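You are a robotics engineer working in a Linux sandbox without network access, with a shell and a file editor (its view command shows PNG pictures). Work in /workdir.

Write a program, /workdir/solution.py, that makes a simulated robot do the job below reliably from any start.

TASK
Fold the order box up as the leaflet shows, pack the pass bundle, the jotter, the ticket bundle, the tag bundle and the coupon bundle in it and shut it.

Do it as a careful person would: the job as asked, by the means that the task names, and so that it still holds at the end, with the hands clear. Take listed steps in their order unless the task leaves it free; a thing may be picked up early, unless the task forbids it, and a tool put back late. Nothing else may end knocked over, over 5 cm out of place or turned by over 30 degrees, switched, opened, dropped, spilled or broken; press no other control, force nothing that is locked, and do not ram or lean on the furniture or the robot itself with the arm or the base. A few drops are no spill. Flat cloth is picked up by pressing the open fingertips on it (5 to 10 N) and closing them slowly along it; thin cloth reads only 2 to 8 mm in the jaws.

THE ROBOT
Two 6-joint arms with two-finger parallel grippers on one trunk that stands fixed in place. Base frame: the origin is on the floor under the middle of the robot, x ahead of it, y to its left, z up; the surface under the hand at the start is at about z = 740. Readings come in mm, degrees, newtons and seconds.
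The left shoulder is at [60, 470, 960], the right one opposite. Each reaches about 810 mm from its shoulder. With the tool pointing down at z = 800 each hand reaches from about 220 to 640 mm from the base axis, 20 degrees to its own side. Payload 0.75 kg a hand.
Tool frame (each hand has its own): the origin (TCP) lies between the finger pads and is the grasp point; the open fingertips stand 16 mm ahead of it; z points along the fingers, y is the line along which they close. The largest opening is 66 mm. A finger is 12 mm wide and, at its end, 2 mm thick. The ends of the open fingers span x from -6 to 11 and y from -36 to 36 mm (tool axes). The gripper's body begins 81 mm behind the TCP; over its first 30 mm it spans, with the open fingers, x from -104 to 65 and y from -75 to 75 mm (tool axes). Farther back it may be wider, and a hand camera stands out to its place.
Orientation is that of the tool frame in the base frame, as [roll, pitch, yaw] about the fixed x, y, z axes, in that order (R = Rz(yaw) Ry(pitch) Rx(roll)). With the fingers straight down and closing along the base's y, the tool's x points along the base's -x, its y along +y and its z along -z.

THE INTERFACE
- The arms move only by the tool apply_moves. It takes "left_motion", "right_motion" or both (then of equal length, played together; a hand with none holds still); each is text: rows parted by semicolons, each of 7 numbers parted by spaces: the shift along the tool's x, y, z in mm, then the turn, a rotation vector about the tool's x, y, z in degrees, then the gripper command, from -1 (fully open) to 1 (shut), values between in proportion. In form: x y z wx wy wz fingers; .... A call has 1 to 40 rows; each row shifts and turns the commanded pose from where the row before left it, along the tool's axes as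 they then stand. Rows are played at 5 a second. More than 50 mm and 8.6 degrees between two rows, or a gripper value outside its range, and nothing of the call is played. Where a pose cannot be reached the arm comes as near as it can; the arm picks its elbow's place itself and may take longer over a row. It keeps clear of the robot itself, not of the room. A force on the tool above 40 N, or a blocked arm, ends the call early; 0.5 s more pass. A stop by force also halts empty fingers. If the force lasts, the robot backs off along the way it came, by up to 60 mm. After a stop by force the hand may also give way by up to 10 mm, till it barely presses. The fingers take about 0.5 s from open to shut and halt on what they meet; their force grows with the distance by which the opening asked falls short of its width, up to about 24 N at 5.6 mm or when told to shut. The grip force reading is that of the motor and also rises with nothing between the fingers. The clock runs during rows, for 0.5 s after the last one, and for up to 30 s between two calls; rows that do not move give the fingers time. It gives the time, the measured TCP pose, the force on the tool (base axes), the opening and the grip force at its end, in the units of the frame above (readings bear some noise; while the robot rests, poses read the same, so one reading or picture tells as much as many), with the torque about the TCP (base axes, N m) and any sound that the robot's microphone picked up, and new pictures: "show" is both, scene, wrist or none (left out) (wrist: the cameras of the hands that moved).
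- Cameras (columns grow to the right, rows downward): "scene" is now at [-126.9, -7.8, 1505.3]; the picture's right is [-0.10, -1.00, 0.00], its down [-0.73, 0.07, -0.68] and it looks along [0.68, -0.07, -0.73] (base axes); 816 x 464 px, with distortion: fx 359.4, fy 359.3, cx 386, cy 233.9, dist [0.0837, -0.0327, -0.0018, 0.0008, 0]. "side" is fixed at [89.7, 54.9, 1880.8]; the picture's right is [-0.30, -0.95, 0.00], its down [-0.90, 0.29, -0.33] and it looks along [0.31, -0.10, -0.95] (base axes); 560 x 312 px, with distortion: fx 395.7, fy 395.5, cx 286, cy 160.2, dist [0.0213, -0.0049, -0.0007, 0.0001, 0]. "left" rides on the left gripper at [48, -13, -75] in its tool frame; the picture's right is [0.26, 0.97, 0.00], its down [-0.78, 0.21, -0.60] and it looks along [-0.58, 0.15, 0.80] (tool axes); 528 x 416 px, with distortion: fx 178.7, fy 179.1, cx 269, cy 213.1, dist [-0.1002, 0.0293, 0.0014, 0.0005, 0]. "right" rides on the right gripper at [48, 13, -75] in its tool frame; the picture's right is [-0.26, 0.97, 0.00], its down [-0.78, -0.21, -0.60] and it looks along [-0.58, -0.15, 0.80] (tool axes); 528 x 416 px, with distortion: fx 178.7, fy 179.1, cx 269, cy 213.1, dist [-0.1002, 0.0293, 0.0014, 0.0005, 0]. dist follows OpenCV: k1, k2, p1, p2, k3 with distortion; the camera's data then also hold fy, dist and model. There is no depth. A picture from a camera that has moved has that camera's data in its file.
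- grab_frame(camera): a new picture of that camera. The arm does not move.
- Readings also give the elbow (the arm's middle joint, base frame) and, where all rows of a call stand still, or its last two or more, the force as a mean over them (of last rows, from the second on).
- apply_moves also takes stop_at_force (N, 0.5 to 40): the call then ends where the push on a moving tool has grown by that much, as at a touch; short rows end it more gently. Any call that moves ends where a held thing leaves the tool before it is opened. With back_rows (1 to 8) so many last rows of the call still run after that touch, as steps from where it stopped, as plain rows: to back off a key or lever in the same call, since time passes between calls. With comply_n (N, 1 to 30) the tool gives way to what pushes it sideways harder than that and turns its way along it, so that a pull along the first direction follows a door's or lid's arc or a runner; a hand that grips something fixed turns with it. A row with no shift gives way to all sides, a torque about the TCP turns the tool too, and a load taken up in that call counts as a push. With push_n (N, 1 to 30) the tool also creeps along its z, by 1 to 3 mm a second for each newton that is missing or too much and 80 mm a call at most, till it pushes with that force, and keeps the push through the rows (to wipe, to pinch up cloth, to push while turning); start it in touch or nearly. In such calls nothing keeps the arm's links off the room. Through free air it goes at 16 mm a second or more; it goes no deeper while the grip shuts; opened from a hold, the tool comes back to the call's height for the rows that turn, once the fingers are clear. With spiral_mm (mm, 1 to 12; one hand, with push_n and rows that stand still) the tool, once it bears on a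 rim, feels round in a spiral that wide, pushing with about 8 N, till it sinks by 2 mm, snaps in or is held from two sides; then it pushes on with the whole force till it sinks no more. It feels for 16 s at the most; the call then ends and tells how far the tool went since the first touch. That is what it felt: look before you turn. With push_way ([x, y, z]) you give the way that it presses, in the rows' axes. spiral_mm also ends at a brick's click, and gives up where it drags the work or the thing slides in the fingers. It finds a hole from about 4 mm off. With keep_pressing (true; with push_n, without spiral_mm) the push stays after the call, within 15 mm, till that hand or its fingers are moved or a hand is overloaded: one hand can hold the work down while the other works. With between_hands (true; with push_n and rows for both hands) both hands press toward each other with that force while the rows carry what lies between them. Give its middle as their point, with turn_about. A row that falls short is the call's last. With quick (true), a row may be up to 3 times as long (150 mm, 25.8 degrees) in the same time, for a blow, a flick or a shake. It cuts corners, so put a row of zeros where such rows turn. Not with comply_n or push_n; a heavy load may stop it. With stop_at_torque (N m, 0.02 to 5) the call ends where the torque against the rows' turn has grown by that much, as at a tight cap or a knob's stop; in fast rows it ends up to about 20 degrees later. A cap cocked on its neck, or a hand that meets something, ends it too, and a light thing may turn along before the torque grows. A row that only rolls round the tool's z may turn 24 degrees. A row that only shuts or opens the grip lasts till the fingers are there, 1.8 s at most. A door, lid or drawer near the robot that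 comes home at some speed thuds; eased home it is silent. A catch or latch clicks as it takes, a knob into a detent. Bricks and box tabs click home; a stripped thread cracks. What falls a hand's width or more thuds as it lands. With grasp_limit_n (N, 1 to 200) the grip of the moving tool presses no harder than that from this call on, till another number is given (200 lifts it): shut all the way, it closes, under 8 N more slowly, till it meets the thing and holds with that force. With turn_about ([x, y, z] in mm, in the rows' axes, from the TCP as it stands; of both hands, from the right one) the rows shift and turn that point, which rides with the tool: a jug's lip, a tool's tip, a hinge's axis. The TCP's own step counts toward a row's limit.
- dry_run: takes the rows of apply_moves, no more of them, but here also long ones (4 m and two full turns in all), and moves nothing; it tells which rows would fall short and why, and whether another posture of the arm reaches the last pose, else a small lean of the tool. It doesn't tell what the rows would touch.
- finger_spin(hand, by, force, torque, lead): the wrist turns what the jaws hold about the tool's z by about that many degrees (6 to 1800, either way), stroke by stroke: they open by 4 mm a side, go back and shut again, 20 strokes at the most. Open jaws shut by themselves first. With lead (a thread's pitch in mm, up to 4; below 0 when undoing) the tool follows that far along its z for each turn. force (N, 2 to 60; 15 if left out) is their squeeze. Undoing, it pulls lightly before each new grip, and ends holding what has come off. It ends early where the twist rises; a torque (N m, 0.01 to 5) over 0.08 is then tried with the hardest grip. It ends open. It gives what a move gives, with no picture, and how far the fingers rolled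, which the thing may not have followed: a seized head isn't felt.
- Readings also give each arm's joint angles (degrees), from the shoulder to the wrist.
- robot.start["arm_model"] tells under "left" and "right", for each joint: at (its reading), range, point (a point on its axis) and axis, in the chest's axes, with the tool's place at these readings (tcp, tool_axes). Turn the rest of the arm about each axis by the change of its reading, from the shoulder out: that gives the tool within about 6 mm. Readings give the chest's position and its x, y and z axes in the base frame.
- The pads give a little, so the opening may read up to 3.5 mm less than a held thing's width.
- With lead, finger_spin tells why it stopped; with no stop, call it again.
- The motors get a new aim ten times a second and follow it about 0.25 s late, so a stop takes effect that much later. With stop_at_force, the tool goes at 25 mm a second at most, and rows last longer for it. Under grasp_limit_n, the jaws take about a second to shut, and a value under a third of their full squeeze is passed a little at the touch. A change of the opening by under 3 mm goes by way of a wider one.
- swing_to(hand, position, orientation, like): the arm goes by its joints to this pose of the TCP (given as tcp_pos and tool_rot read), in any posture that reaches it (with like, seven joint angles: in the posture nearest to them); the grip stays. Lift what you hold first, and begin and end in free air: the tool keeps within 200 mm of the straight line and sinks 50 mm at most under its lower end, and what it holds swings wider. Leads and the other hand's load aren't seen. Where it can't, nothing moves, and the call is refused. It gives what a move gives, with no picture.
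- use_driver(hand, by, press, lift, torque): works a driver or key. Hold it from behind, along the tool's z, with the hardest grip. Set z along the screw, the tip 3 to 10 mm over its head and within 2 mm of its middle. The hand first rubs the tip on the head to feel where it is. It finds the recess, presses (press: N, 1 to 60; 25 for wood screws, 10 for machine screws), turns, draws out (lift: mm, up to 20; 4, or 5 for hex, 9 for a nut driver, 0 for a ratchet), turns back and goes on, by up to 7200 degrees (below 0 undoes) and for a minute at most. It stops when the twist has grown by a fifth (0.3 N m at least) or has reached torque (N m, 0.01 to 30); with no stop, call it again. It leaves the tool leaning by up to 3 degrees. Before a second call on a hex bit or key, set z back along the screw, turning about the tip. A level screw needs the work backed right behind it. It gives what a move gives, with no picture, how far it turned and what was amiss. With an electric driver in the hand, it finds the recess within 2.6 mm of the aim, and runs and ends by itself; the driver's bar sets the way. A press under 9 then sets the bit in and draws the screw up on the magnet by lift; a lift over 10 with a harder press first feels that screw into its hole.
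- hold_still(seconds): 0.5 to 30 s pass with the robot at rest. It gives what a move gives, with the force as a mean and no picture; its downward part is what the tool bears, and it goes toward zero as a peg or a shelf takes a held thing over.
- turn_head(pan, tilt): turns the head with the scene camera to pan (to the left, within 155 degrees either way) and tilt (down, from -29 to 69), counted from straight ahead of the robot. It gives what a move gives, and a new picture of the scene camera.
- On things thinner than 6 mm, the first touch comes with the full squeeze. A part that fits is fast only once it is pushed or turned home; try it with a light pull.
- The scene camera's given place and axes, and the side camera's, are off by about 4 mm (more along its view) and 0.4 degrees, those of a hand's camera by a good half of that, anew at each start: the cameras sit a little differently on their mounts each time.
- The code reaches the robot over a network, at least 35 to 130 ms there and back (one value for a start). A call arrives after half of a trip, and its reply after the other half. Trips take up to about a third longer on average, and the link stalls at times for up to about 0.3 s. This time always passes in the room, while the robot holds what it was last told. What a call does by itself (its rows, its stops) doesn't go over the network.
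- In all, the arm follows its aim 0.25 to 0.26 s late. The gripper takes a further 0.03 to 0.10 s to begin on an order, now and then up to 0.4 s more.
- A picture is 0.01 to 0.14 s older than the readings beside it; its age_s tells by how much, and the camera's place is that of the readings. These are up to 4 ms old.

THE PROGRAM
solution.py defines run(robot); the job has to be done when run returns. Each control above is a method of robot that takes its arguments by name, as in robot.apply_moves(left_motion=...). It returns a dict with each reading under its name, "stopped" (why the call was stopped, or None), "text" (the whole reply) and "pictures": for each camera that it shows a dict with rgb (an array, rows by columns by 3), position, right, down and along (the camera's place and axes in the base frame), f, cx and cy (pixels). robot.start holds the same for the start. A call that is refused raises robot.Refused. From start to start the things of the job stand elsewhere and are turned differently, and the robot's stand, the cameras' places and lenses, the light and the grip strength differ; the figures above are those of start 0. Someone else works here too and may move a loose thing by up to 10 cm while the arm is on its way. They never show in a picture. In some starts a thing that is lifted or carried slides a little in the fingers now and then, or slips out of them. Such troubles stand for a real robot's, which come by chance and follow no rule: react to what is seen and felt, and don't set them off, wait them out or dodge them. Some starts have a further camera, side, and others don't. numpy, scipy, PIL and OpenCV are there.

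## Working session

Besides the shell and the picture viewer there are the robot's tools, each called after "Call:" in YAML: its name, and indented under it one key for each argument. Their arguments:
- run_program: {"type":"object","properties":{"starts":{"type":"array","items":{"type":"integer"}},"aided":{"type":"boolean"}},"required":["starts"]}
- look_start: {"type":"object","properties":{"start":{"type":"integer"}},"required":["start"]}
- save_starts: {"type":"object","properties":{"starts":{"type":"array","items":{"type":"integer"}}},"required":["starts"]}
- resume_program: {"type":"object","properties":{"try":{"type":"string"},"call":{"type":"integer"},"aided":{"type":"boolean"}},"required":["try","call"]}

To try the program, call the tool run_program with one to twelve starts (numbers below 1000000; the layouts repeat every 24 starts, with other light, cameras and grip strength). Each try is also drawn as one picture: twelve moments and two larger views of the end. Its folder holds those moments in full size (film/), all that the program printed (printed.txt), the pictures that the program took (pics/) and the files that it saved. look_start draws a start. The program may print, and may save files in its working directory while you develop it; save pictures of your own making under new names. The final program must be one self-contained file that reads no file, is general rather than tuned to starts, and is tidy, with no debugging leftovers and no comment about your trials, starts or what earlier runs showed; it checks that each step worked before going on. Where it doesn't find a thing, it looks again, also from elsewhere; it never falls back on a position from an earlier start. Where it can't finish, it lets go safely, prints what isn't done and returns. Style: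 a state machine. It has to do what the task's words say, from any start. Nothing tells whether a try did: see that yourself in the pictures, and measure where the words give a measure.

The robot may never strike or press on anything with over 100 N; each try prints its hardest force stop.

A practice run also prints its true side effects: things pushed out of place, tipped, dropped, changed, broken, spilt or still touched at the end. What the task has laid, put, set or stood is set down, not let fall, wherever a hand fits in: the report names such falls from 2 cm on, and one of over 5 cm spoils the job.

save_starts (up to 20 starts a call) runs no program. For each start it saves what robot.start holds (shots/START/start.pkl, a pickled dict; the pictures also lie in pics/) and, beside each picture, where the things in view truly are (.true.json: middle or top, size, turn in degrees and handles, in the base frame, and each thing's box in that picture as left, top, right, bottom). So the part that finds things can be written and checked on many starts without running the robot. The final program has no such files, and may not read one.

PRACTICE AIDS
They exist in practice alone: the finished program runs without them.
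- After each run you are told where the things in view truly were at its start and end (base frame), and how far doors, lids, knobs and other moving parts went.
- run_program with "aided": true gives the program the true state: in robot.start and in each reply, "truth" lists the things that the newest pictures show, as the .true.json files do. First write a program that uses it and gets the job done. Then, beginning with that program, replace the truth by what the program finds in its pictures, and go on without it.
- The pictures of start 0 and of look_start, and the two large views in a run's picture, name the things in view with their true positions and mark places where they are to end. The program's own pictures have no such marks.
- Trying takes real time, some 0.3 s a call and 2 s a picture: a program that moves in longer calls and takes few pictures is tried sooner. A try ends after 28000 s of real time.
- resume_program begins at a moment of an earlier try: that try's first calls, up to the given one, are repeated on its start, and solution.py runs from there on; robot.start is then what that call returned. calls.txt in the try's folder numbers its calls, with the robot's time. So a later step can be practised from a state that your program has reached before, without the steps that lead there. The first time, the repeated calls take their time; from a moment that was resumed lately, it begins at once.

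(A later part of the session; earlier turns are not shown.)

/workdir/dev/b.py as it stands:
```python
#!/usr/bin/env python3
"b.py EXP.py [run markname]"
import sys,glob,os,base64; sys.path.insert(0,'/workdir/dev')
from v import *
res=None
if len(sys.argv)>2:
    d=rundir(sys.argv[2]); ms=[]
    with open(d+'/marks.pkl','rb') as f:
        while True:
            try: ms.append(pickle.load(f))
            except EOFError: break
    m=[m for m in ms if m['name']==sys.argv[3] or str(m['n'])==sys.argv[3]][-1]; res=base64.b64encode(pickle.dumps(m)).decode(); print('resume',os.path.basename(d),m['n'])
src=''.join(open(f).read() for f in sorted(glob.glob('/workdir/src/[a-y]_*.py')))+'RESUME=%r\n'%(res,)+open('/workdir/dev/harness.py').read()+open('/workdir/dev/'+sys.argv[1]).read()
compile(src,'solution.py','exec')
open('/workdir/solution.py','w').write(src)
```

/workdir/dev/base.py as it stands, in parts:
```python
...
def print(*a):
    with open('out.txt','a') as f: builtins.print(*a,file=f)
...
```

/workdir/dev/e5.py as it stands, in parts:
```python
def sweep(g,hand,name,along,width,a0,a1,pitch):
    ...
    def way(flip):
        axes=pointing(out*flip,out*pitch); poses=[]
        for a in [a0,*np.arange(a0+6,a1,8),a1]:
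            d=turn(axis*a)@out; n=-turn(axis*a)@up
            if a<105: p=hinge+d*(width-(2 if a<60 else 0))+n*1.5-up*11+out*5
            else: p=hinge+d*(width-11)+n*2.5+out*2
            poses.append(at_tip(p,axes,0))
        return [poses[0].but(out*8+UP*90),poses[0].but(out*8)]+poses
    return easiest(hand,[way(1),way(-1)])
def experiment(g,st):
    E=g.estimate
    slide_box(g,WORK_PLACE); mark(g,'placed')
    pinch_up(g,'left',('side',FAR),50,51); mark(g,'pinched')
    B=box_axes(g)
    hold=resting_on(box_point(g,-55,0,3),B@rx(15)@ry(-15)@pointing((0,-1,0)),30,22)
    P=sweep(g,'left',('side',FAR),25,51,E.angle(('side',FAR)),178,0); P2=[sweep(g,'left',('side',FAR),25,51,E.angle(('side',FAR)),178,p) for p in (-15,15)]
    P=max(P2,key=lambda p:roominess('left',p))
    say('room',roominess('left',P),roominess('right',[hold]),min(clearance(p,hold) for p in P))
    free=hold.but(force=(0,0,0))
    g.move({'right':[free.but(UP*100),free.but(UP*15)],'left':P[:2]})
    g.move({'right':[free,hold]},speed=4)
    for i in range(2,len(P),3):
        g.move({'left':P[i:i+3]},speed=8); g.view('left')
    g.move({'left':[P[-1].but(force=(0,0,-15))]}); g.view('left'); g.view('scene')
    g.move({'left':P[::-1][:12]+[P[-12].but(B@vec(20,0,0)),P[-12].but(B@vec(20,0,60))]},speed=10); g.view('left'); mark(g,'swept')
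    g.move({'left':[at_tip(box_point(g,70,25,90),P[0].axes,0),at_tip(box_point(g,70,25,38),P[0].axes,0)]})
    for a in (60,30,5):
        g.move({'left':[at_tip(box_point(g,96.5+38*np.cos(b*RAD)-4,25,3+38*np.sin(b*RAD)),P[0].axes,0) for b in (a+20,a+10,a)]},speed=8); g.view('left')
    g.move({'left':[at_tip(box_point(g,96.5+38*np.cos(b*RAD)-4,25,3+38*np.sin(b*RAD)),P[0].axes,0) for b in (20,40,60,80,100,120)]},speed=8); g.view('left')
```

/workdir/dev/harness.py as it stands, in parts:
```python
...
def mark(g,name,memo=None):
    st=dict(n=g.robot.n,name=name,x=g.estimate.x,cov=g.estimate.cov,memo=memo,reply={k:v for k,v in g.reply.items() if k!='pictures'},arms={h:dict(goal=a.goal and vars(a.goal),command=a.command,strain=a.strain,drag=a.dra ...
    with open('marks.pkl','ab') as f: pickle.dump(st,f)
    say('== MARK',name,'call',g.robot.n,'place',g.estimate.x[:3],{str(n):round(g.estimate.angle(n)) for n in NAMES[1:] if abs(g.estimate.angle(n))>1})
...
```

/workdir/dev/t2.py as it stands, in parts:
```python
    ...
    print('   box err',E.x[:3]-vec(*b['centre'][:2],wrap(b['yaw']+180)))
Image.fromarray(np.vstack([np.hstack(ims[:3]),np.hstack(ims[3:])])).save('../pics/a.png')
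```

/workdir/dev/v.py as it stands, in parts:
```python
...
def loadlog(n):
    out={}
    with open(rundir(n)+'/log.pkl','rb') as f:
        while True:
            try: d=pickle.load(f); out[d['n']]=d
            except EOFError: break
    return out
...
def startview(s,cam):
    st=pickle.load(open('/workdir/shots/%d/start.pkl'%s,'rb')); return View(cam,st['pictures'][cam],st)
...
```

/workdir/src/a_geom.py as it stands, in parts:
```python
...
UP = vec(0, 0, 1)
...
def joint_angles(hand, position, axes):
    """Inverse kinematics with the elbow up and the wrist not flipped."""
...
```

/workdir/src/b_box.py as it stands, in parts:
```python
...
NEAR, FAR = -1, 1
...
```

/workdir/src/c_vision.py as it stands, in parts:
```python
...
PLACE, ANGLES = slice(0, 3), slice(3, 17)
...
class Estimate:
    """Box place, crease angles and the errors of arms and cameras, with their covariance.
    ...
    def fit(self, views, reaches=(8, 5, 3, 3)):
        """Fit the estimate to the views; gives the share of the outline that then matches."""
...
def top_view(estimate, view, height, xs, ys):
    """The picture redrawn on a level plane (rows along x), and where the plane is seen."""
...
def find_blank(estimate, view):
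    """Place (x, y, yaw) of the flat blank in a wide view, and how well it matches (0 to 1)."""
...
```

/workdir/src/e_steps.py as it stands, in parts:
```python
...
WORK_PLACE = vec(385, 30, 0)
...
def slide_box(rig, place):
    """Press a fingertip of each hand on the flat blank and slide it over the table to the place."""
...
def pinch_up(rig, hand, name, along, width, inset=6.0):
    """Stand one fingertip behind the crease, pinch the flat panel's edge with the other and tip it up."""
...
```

```bash
cd /workdir; tail -n +5 runs/019_start2/out.txt | cut -c1-160
```

```text
28 t55 l tip [-12.5  84.2   4.2] err [2.5 8.  0.3] 0.5 F [-0.1  9.4 12.9] gap 0.0 24.2  
28 t55 r tip [ -57.  -241.2    3.7] err [-0.4  0.2 -0.1] 0.3 F [6.6 4.2 9.3] gap 0.0 26.1  
29 t56 l tip [-12.1  82.7   4. ] err [ 5.4 14.4  0.1] 1.2 F [-4.4 16.8 20.8] gap 0.0 24.6  
29 t56 r tip [ -57.8 -242.4    3.3] err [-1.6 -0.9 -0.5] 0.3 F [ 3.1  2.  10.8] gap 0.0 25.6  
30 t57 l tip [-13.8  75.4  19.6] err [ 1.1 -0.6  0.7] 0.4 F [ 3.  -4.3 -4. ] gap 0.0 24.6  
30 t57 r tip [ -57.1 -242.6   16.5] err [-0.6 -1.3 -2.4] 0.1 F [ 0.1 -0.1 -3.7] gap 0.0 25.9  
31 t59 l tip [ -1.9 120.8 123.8] err [-1.8  0.7 -0.1] 0.4 F [-1.6  0.3 -3.9] gap 0.0 24.5  
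31 t59 r tip [  -0.5 -200.5  122. ] err [-0.5 -0.5 -1.8] 0.5 F [ 0.7  1.  -3.4] gap 0.0 25.6  
   TRUTH 32 ['scene'] ([393.0, 39.0, 742.0], 2.0, 0) {'wall top': 1.2}
   TRUTH 33 ['left'] ([393.0, 39.0, 742.0], 2.0, 0) {'wall top': 1.2}
   TRUTH 34 ['right'] ([393.0, 39.0, 742.0], 2.0, 0) {'wall top': 1.2}
  look 0.94 528 [392.1  35.4   1.6] {}
== MARK placed call 34 place [392.1  35.4   1.6] {}
35 t62 l tip [119.9  51.8  16.1] err [-2.5  1.7 -1.6] 0.5 F [0.1 0.2 1. ] gap 64.0 0.0  
36 t64 l tip [120.4  52.3   4. ] err [-2.   2.2  1.3] 0.4 F [ 2.4 -1.5 27.8] gap 63.0 0.0  
37 t66 l tip [119.2  54.5   3.9] err [3.1 4.5 0.9] 0.5 F [12.3 -7.9 14.8] gap 53.3 7.1  
38 t68 l tip [111.8  55.5  20.1] err [1.9 5.4 2.1] 1.3 F [ 6.9 -4.2 18. ] gap 50.8 6.9  
   TRUTH 39 ['left'] ([393.0, 39.0, 741.0], 3.0, 0) {'far side': 39.6, 'wall top': 1.0}
40 t71 l tip [123.1  50.8 109. ] err [ 0.1  0.8 -1.1] 0.1 F [-6.6  5.6  0. ] gap 64.0 0.1  
   TRUTH 41 ['scene'] ([392.0, 39.0, 741.0], 3.0, 0) {'far side': 14.2, 'front wall': 0.7}
   TRUTH 42 ['left'] ([392.0, 39.0, 741.0], 3.0, 0) {'far side': 14.2, 'front wall': 0.7}
  look 0.97 323 [390.6  35.1   2.6] {"('side', 1)": 14}
== MARK pinched call 42 place [390.6  35.1   2.6] {"('side', 1)": 14}
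room 1.434217692242342 23.97251665430644 39.685781426598126
Traceback (most recent call last):
  File "solution.py", line 821, in run
    try: experiment(g,st)
         ~~~~~~~~~~^^^^^^
  File "solution.py", line 849, in experiment
    g.move({'right':[free.but(UP*100),free.but(UP*15)],'left':P[:2]})
    ~~~~~~^^^^^^^^^^^^^^^^^^^^^^^^^^^^^^^^^^^^^^^^^^^^^^^^^^^^^^^^^^^
  File "solution.py", line 609, in move
    raise Trouble("a pose is out of the %s hand's reach" % hand)
<run_path>.Trouble: a pose is out of the left hand's reach
```

```bash
cd /workdir/dev; python3 - <<'E'
s=open('e5.py').read()
s=s.replace("""    slide_box(g,WORK_PLACE); mark(g,'placed')
    pinch_up(g,'left',('side',FAR),50,51); mark(g,'pinched')
""","").replace("for p in (-15,15)","for p in (-22,22)").replace("FAR),25,51","FAR),40,51").replace("out*8+UP*90","out*8+UP*60")
open('e5.py','w').write(s)
E
python3 b.py e5.py 19 pinched
```

```text
resume 019_start2 42
```

Call:
resume_program:
  try: "runs/019_start2"
  call: 42
  aided: true

```text
start 2: the program ran to its end; ended at 104 s after 32 calls; force stops 0; side effects: order box is still touched; picture: runs/020_start2/film.png
truly, at the start (base frame, mm): order box middle [411.0, 80.0, 741.0], turned -172.0 degrees; pass bundle middle [373.0, 376.0, 748.0], turned -28.0 degrees; order box inside top [411.0, 78.0, 743.0], turned -172.0 degrees; jotter middle [561.0, 384.0, 748.0], turned 42.0 degrees; ticket bundle middle [626.0, -300.0, 748.0], turned -62.0 degrees; tag bundle middle [332.0, -444.0, 748.0], turned 96.0 degrees; coupon bundle middle [509.0, -386.0, 748.0], turned -136.0 degrees; order box right lid wing middle [332.0, -166.0, 741.0], turned to 0.0 degrees (shut 90.0, open 0.0); order box right front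 ear middle [274.0, 180.0, 741.0], turned to -0.0 degrees (shut 90.0, open 0.0); order box right back ear middle [306.0, -52.0, 741.0], turned to 0.0 degrees (shut 90.0, open 0.0); order box right side middle [289.0, 63.0, 741.0], turned to 0.0 degrees (shut 90.0, open 0.0); order box front wall middle [394.0, 196.0, 741.0], turned to -0.0 degrees (shut 90.0, open 0.0); order box lid middle [442.0, -147.0, 741.0], turned to 0.0 degrees (shut 90.0, open 0.0); order box wall top middle [390.0, 225.0, 741.0], turned to -0.0 degrees (shut 90.0, open 0.0); order box back wall middle [427.0, -36.0, 741.0], turned to -0.0 degrees (shut 90.0, open 0.0); order box inner wall middle [387.0, 253.0, 741.0], turned to -0.0 degrees (shut 90.0, open 0.0)
truly, at the end (base frame, mm): order box middle [391.0, 42.0, 741.0], turned -176.0 degrees; pass bundle middle [373.0, 376.0, 748.0], turned -28.0 degrees; order box inside top [391.0, 41.0, 743.0], turned -176.0 degrees; jotter middle [561.0, 384.0, 748.0], turned 42.0 degrees; ticket bundle middle [626.0, -300.0, 748.0], turned -62.0 degrees; tag bundle middle [332.0, -444.0, 748.0], turned 96.0 degrees; coupon bundle middle [509.0, -386.0, 748.0], turned -136.0 degrees; order box right side middle [269.0, 34.0, 742.0], turned to 0.1 degrees (shut 90.0, open 0.0); order box left side middle [512.0, 51.0, 747.0], turned to 11.3 degrees (shut 90.0, open 0.0); order box left front ear middle [504.0, 168.0, 747.0], turned to 0.1 degrees (shut 90.0, open 0.0); order box right back ear middle [278.0, -83.0, 742.0], turned to 0.1 degrees (shut 90.0, open 0.0); order box front wall middle [383.0, 159.0, 742.0], turned to 0.5 degrees (shut 90.0, open 0.0); order box back wall middle [400.0, -75.0, 742.0], turned to 0.1 degrees (shut 90.0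, open 0.0); order box right front ear middle [261.0, 151.0, 742.0], turned to 0.3 degrees (shut 90.0, open 0.0); order box wall top middle [381.0, 188.0, 742.0], turned to 0.9 degrees (shut 90.0, open 0.0); order box left back ear middle [521.0, -65.0, 746.0], turned to 0.0 degrees (shut 90.0, open 0.0)
truly, parts that move: order box right lid wing turns from 90 (shut) to 0 (open) degrees: 0 at the start, 0 to 0.3 on the way, 0.3 at the end; order box right front ear turns from 90 (shut) to 0 (open) degrees: -0 at the start, -0 to 0.3 on the way, 0.3 at the end; order box right back ear turns from 90 (shut) to 0 (open) degrees: 0 at the start, 0 to 0.1 on the way, 0.1 at the end; order box right side turns from 90 (shut) to 0 (open) degrees: 0 at the start, 0 to 0.1 on the way, 0.1 at the end; order box front wall turns from 90 (shut) to 0 (open) degrees: -0 at the start, -0.1 to 0.7 on the way, 0.5 at the end; order box lid turns from 90 (shut) to 0 (open) degrees: 0 at the start, 0 to 0.1 on the way, -0 at the end; order box wall top turns from 90 (shut) to 0 (open) degrees: -0 at the start, -0 to 1.2 on the way, 0.9 at the end; order box back wall turns from 90 (shut) to 0 (open) degrees: -0 at the start, -0.1 to 0.1 on the way, 0.1 at the end
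```

```bash
cd /workdir; cat runs/020_start2/out.txt | cut -c1-160
```

```text
room 8.066699523133295 23.97251665430644 49.84158928949603
43 t77 l tip [156.7  43.2   2.8] err [-0.7  3.1  2.1] 0.6 F [-6.8  5.1  9.3] gap 0.0 25.8  
43 t77 r tip [-56.7  -1.8  16.8] err [-1.6 -1.7 -2.4] 0.8 F [-1.5 -2.4  2.1] gap 30.0 0.2  
44 t79 r tip [-55.3   0.1   7.6] err [-0.3  0.1  3.4] 0.3 F [-1.2 -0.1 15.4] gap 29.4 0.1  ["right hand out of reach, approached as far as the arm can: row 7 (r
45 t80 l tip [149.8  44.5  11.7] err [ 4.   4.6 -0.4] 0.8 F [12.  -7.4 -4.8] gap 0.0 25.4  
   TRUTH 46 ['left'] ([393.0, 41.0, 741.0], 3.0, 0) {'far side': 18.9, 'wall top': 0.9}
47 t81 l tip [140.9  47.2  28.1] err [7.8 7.3 0. ] 1.0 F [13.9 -6.9  0.3] gap 0.0 25.2  
   TRUTH 48 ['left'] ([392.0, 42.0, 741.0], 4.0, 0) {'far side': 29.9, 'wall top': 0.9}
49 t82 l tip [115.1  40.2  40.5] err [-0.4  0.1  0.9] 0.2 F [ 8.5 -6.7 -3.3] gap 0.0 25.9  
   TRUTH 50 ['left'] ([391.0, 42.0, 741.0], 4.0, 0) {'far side': 14.8, 'wall top': 0.9}
51 t84 l tip [94.3 39.1 41.5] err [ 0.  -0.9  0.5] 0.2 F [ 7.9 -6.8 -3.1] gap 0.0 25.7  
   TRUTH 52 ['left'] ([391.0, 42.0, 741.0], 4.0, 0) {'far side': 14.8, 'wall top': 0.9}
53 t85 l tip [78.7 40.3 36.7] err [0.4 0.3 0.6] 0.3 F [ 6.7 -5.4 -2.6] gap 0.0 25.9  
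   TRUTH 54 ['left'] ([391.0, 42.0, 741.0], 4.0, 0) {'far side': 14.8, 'wall top': 0.9}
55 t86 l tip [65.1 40.7 23.8] err [-0.9  0.8 -1.1] 0.1 F [ 6.3 -5.  -3.5] gap 0.0 25.7  
   TRUTH 56 ['left'] ([391.0, 42.0, 741.0], 4.0, 0) {'far side': 14.8, 'wall top': 0.9}
57 t88 l tip [58.6 40.7  9.3] err [-0.7  0.6 -0.4] 0.1 F [-0.9  1.5  2.1] gap 0.0 25.2  
   TRUTH 58 ['left'] ([391.0, 42.0, 741.0], 4.0, 0) {'far side': 14.8, 'wall top': 0.9}
59 t88 l tip [57.6 40.9  5.7] err [-1.   0.9  0.3] 0.3 F [1.  1.3 3.7] gap 0.0 25.8  
   TRUTH 60 ['left'] ([391.0, 42.0, 741.0], 4.0, 0) {'far side': 14.8, 'wall top': 0.9}
61 t90 l tip [57.7 40.9  5.4] err [-1.  1.  0.] 0.2 F [ 5.9 -7.  13.9] gap 0.0 25.8  
   TRUTH 62 ['left'] ([391.0, 42.0, 741.0], 4.0, 0) {'far side': 14.8, 'wall top': 0.9}
   TRUTH 63 ['scene'] ([391.0, 42.0, 741.0], 4.0, 0) {'far side': 14.8, 'wall top': 0.9}
64 t95 l tip [120.7  40.2 100.1] err [-0.7  0.1 -1.5] 0.3 F [ 0.2  0.3 -3. ] gap 0.0 25.9  
   TRUTH 65 ['left'] ([391.0, 42.0, 741.0], 4.0, 0) {'far side': 14.8, 'wall top': 0.9}
== MARK swept call 65 place [390.6  35.1   2.6] {"('side', 1)": 14}
66 t96 l tip [68.2 23.3 37.9] err [-1.8 -1.7 -0.1] 0.5 F [ 0.2 -0.8  1.9] gap 0.0 25.6  
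67 t98 l tip [109.9  23.9  36.4] err [-1.5 -1.1  0.5] 0.3 F [-8.   6.6  1.5] gap 0.0 25.8  
   TRUTH 68 ['left'] ([391.0, 42.0, 741.0], 4.0, 0) {'far side': 14.8, 'wall top': 0.9}
69 t99 l tip [123.4  24.8  22. ] err [-2.  -0.3  0. ] 0.3 F [-8.1  6.4  1.3] gap 0.0 26.4  
   TRUTH 70 ['left'] ([391.0, 42.0, 741.0], 4.0, 0) {'far side': 14.8, 'wall top': 0.9}
71 t101 l tip [128.6  23.5   8.5] err [-1.7 -1.5  2.2] 0.4 F [-8.8  6.5  4.5] gap 0.0 25.3  
   TRUTH 72 ['left'] ([391.0, 42.0, 741.0], 4.0, 0) {'far side': 4.3, 'wall top': 0.9}
73 t104 l tip [72.3 24.4 36.7] err [-1.2 -0.6  0.8] 0.3 F [ 5.8 -6.4 -3.6] gap 0.0 25.7  
   TRUTH 74 ['left'] ([391.0, 42.0, 741.0], 4.0, 0) {'far side': 11.3, 'wall top': 0.9}
```

```bash
cd /workdir/dev; grep "out of reach" ../runs/020_start2/out.txt | cut -c80-; python3 - <<'E'
from v import *
L=loadlog(20); print(L[44]['text']); print(joint_angles('right',*L[44]['cmd']['right']))
E
```

```text
p 29.4 0.1  ["right hand out of reach, approached as far as the arm can: row 7 (row 7: the arm would meet the robot's body; short by 13.0 mm and 2.0 degrees)"]
t: 78.8
left_tcp_pos: [545.2, 94.6, 754.3]
left_tool_rot: [-179.2, 19.9, 93.1]
left_wrist_force: [-4.1, 4.3, 7.6]
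left_torque: [0.13, 0.15, -0.05]
left_finger_gap: 0.0
left_grip_force: 25.7
left_joint angles: [32.4, 62.0, 0.0, 48.7, 19.2, 59.6, -63.0]
left_elbow: [307.1, 312.6, 1048.1]
right_tcp_pos: [321.6, 41.6, 764.8]
right_tool_rot: [-162.0, -15.3, -2.6]
right_wrist_force: [-1.2, -0.2, 15.4]
right_torque: [-0.09, 0.03, 0.0]
right_finger_gap: 29.4
right_grip_force: 0.1
right_joint angles: [65.3, 45.8, 0.0, 80.7, -12.9, 31.5, -104.9]
right_elbow: [167.0, -237.1, 1125.9]
right hand out of reach, approached as far as the arm can: row 7 (row 7: the arm would meet the robot's body; short by 13.0 mm and 2.0 degrees)
right joints allow a turn about the tool's z of: [0.0, 0.0]
chest position: [-0.3, -0.0, 960.0]
chest axes: [[1.0, 0.0, 0.0004], [0.0, 1.0, 0.0], [-0.0004, 0.0, 1.0]]
head pan, tilt: [9.7, 42.7]
[  65.3   48.2   82.7  -12.3   32.4 -104.6]
```

```bash
cd /workdir/dev; cat > t4.py <<'E'
from v import *
ims=[]
for s in range(24):
    E=Estimate(); v=startview(s,'side'); E.x[PLACE],_=find_blank(E,startview(s,'scene')); E.fit([startview(s,'scene'),v])
    xs=np.arange(800,500,-2.5); ys=np.arange(500,-480,-2.5)
    im,seen=top_view(E,v,740,xs,ys); im=im.astype(np.uint8).copy()
    for x in (600,650,700): im[int((800-x)/2.5),::4]=(255,0,0)
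    im[::4,200]=(255,0,0)
    cv2.putText(im,str(s),(2,14),0,0.5,(255,0,0)); ims.append(im)
Image.fromarray(np.vstack([np.hstack(ims[i:i+4]) for i in range(0,24,4)])).save('../pics/a.png')
E
python3 t4.py
```

```text
(no output)
```

View /workdir/pics/a.png

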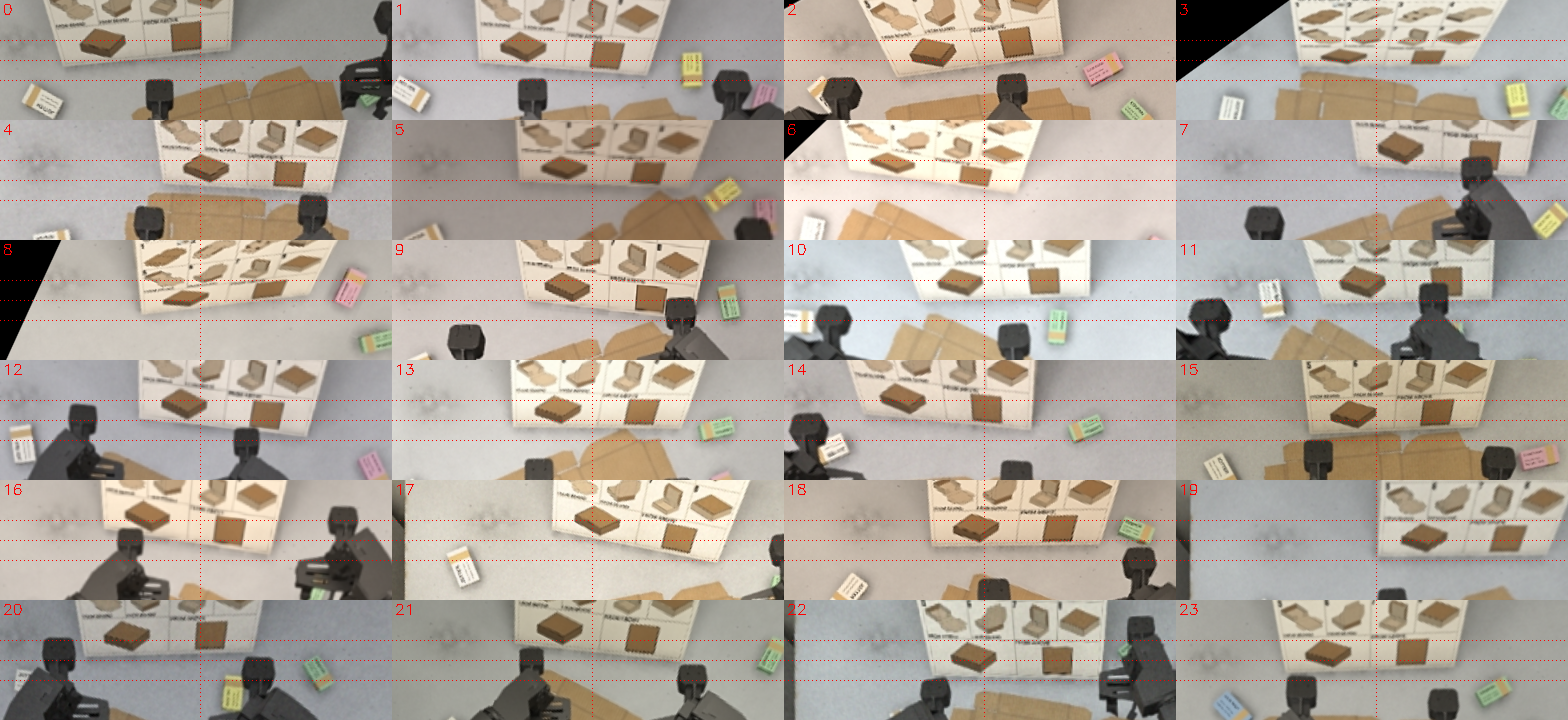

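```bash
cd /workdir; ls; ls dev src; cat src/a_geom.py src/b_box.py
```

```text
dev
pics
runs
shots
solution.py
src
start0
dev:
b.py
base.py
e1.py
e2.py
e3.py
e4.py
e5.py
fit1.py
fit2.pkl
fit2.py
fit3.py
fit4.py
fit5.py
fit6.py
fit7.py
harness.py
kin.py
m.py
mosaic.py
t1.py
t2.py
t3.py
t4.py
u.py
v.py

src:
a_geom.py
b_box.py
c_vision.py
d_arm.py
e_steps.py
import cv2
import numpy as np
from scipy.ndimage import map_coordinates
from scipy.spatial.transform import Rotation

# ---------------------------------------------------------------- geometry
# Lengths are in mm, angles in degrees, forces in newtons.

HANDS = ("left", "right")
TABLE = 740.0
RAD = np.pi / 180


def vec(*values):
    return np.array(values, float)


def unit(v):
    return v / (np.linalg.norm(v, axis=-1, keepdims=True) + 1e-12)


def turn(rotvec):
    """Rotation matrix of a rotation vector."""
    return cv2.Rodrigues(np.asarray(rotvec, float) * RAD)[0]


def rotvec(matrix):
    return Rotation.from_matrix(matrix).as_rotvec() / RAD


def rx(angle):
    return turn([angle, 0, 0])


def ry(angle):
    return turn([0, angle, 0])


def rz(angle):
    return turn([0, 0, angle])


def wrap(angle, period=360):
    return (angle + period / 2) % period - period / 2


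UP = vec(0, 0, 1)
DOWN = ry(180)

# -------------------------------------------------------------- kinematics

SHOULDER = {"left": vec(60, 470, 960), "right": vec(60, -470, 960)}
UPPER_ARM, FOREARM, HAND, ELBOW_OFFSET = 305.94, 300.0, 199.7, 11.31
FINGER_TIP = 16.0
WIDEST = 66.0


def chain(hand, q):
    """TCP, tool axes, and a point on each joint's axis with its direction."""
    shoulder = SHOULDER[hand]
    waist = rz(q[0])
    elbow = shoulder + waist @ ry(q[1] + ELBOW_OFFSET)[:, 2] * UPPER_ARM
    fore = waist @ ry(q[1] + q[2])
    wrist = elbow + fore[:, 2] * FOREARM
    rolled = fore @ rz(q[3])
    tool = rolled @ ry(q[4]) @ rz(q[5])
    points = np.array([shoulder, shoulder, elbow, wrist, wrist, wrist])
    axes = np.array([UP, waist[:, 1], waist[:, 1], fore[:, 2], rolled[:, 1], tool[:, 2]])
    return wrist + tool[:, 2] * HAND, tool, points, axes


def joint_angles(hand, position, axes):
    """Inverse kinematics with the elbow up and the wrist not flipped."""
    d = position - axes[:, 2] * HAND - SHOULDER[hand]
    span = min(np.linalg.norm(d), UPPER_ARM + FOREARM - 0.2)
    waist = np.arctan2(d[1], d[0]) / RAD
    lean = np.arctan2(np.hypot(d[0], d[1]), d[2])
    lean -= np.arccos((UPPER_ARM**2 + span**2 - FOREARM**2) / (2 * UPPER_ARM * span))
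    bend = np.pi - np.arccos((UPPER_ARM**2 + FOREARM**2 - span**2) / (2 * UPPER_ARM * FOREARM))
    m = (rz(waist) @ ry((lean + bend) / RAD)).T @ axes
    wrist = vec(np.arctan2(m[1, 2], m[0, 2]), np.arccos(np.clip(m[2, 2], -1, 1)),
                np.arctan2(m[2, 1], -m[2, 0])) / RAD
    return np.r_[waist, lean / RAD - ELBOW_OFFSET, bend / RAD + ELBOW_OFFSET, wrist]


def reach_margin(hand, position, axes):
    """How far (roughly in degrees) a pose lies inside the arm's limits."""
    q = joint_angles(hand, position, axes)
    span = np.linalg.norm(position - axes[:, 2] * HAND - SHOULDER[hand])
    return min((604 - span) / 3, 70 - q[1], q[1] + 104, 178 - q[2], 126 - q[4], q[4] - 5,
               175 - abs(q[3]), 175 - abs(q[5]))


def read_pose(reply, hand):
    axes = Rotation.from_euler("xyz", reply[hand + "_tool_rot"], degrees=True).as_matrix()
    return np.array(reply[hand + "_tcp_pos"], float), axes


# ------------------------------------------------------------ the box model
# Box frame: the origin lies on the table under the middle of the base,
# X points to the far side wall, Y to the front wall, Z up.

CARD = 3.0
SIDE_X, WALL_Y, EAR_Y, WALL_HEIGHT = 96.5, 91.5, 88.0, 51.0
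TOP_Y, INNER_Y, INNER_END = 142.5, 149.2, 198.4
LID_Y, WING_X, WING_END, FLAP_Y, FLAP_END = -142.6, 91.8, 135.2, -315.7, -359.0
NEAR, FAR = -1, 1
FRONT, BACK = 1, -1


class Panel:
    """A convex piece of the blank, hinged to its parent."""

    def __init__(self, parent, hinge, outward, outline):
        self.parent = parent
        self.hinge = vec(*hinge, 0)
        self.axis = np.cross(vec(*outward, 0), UP)
        self.corners = np.array(outline, float)
        self.sides = np.roll(self.corners, -1, 0) - self.corners
        normals = unit(self.sides[:, ::-1] * [1, -1])
        self.normals = normals * np.sign(normals[0] @ (self.corners[0] - self.corners.mean(0)))
        self.limits = (self.normals * self.corners).sum(1)

    def contains(self, points, margin=0.0):
        return (points[..., :2] @ self.normals.T < self.limits + margin).all(-1)


def make_panels():
    def both(*half):
        return list(half) + [(-x, y) for x, y in half[::-1]]

    panels = {
        "base": Panel(None, (0, 0), (0, 1), both((SIDE_X, -WALL_Y), (SIDE_X, WALL_Y))),
        "front": Panel("base", (0, WALL_Y), (0, 1), both((97.5, WALL_Y), (97.5, TOP_Y))),
        "top": Panel("front", (0, TOP_Y), (0, 1), both((93.5, TOP_Y), (93.5, INNER_Y))),
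        "inner": Panel("top", (0, INNER_Y), (0, 1), both((93.6, INNER_Y), (91.1, INNER_END))),
        "back": Panel("base", (0, -WALL_Y), (0, -1), both((97.5, -WALL_Y), (97.5, LID_Y))),
        "lid": Panel("back", (0, LID_Y), (0, -1), both((WING_X, LID_Y), (WING_X, FLAP_Y))),
        "flap": Panel("lid", (0, FLAP_Y), (0, -1), both((87.2, FLAP_Y), (76.2, FLAP_END))),
    }
    side = [(SIDE_X, -EAR_Y), (147.6, -EAR_Y), (147.6, EAR_Y), (SIDE_X, EAR_Y)]
    ear = [(99.6, EAR_Y), (145.7, EAR_Y), (145.7, 128.5), (135, 147.6), (99.6, 147.6)]
    wing = [(WING_X, -145), (113.8, -161.2), (127.3, -179.7), (WING_END, -197),
            (WING_END, -293.4), (WING_X, -309.7)]
    for s in (NEAR, FAR):
        panels["side", s] = Panel("base", (s * SIDE_X, 0), (s, 0), [(s * x, y) for x, y in side])
        panels["wing", s] = Panel("lid", (s * WING_X, 0), (s, 0), [(s * x, y) for x, y in wing])
        for e in (FRONT, BACK):
            panels["ear", s, e] = Panel(("side", s), (0, e * EAR_Y), (0, e),
                                        [(s * x, e * y) for x, y in ear])
    return panels


PANELS = make_panels()
NAMES = list(PANELS)


def panel_frames(place, angles):
    """For each panel the axes and origin that carry its flat drawing into the room."""
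    frames = {"base": (rz(place[2]), vec(place[0], place[1], TABLE + CARD / 2))}
    for name, angle in zip(NAMES[1:], angles):
        panel = PANELS[name]
        axes, origin = frames[panel.parent]
        folded = axes @ turn(panel.axis * angle)
        frames[name] = folded, origin + (axes - folded) @ panel.hinge
    return frames


def make_rim():
    """Points along all panels' edges: panel number, place and outward normal."""
    rim = []
    for number, panel in enumerate(PANELS.values()):
        for corner, side, normal in zip(panel.corners, panel.sides, panel.normals):
            length = np.linalg.norm(side)
            for along in np.linspace(3, length - 3, int(length / 6) if length > 12 else 0):
                rim.append([number, *(corner + side * along / length), 0, *normal, 0])
    rim = np.array(rim)
    return rim[:, 0].astype(int), rim[:, 1:4], rim[:, 4:]


RIM_PANEL, RIM_POINT, RIM_NORMAL = make_rim()


def card_depth(frames, eye, rays):
    """Distance along each ray to the nearest panel (inf where it meets none)."""
    depth = np.full(len(rays), np.inf)
    for name, (axes, origin) in frames.items():
        start, way = (eye - origin) @ axes, rays @ axes
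        for face in (-CARD / 2, CARD / 2):
            distance = (face - start[2]) / (way[:, 2] + 1e-9)
            hit = (distance > 0) & PANELS[name].contains(start + distance[:, None] * way)
            depth = np.where(hit, np.minimum(depth, distance), depth)
    return depth
```

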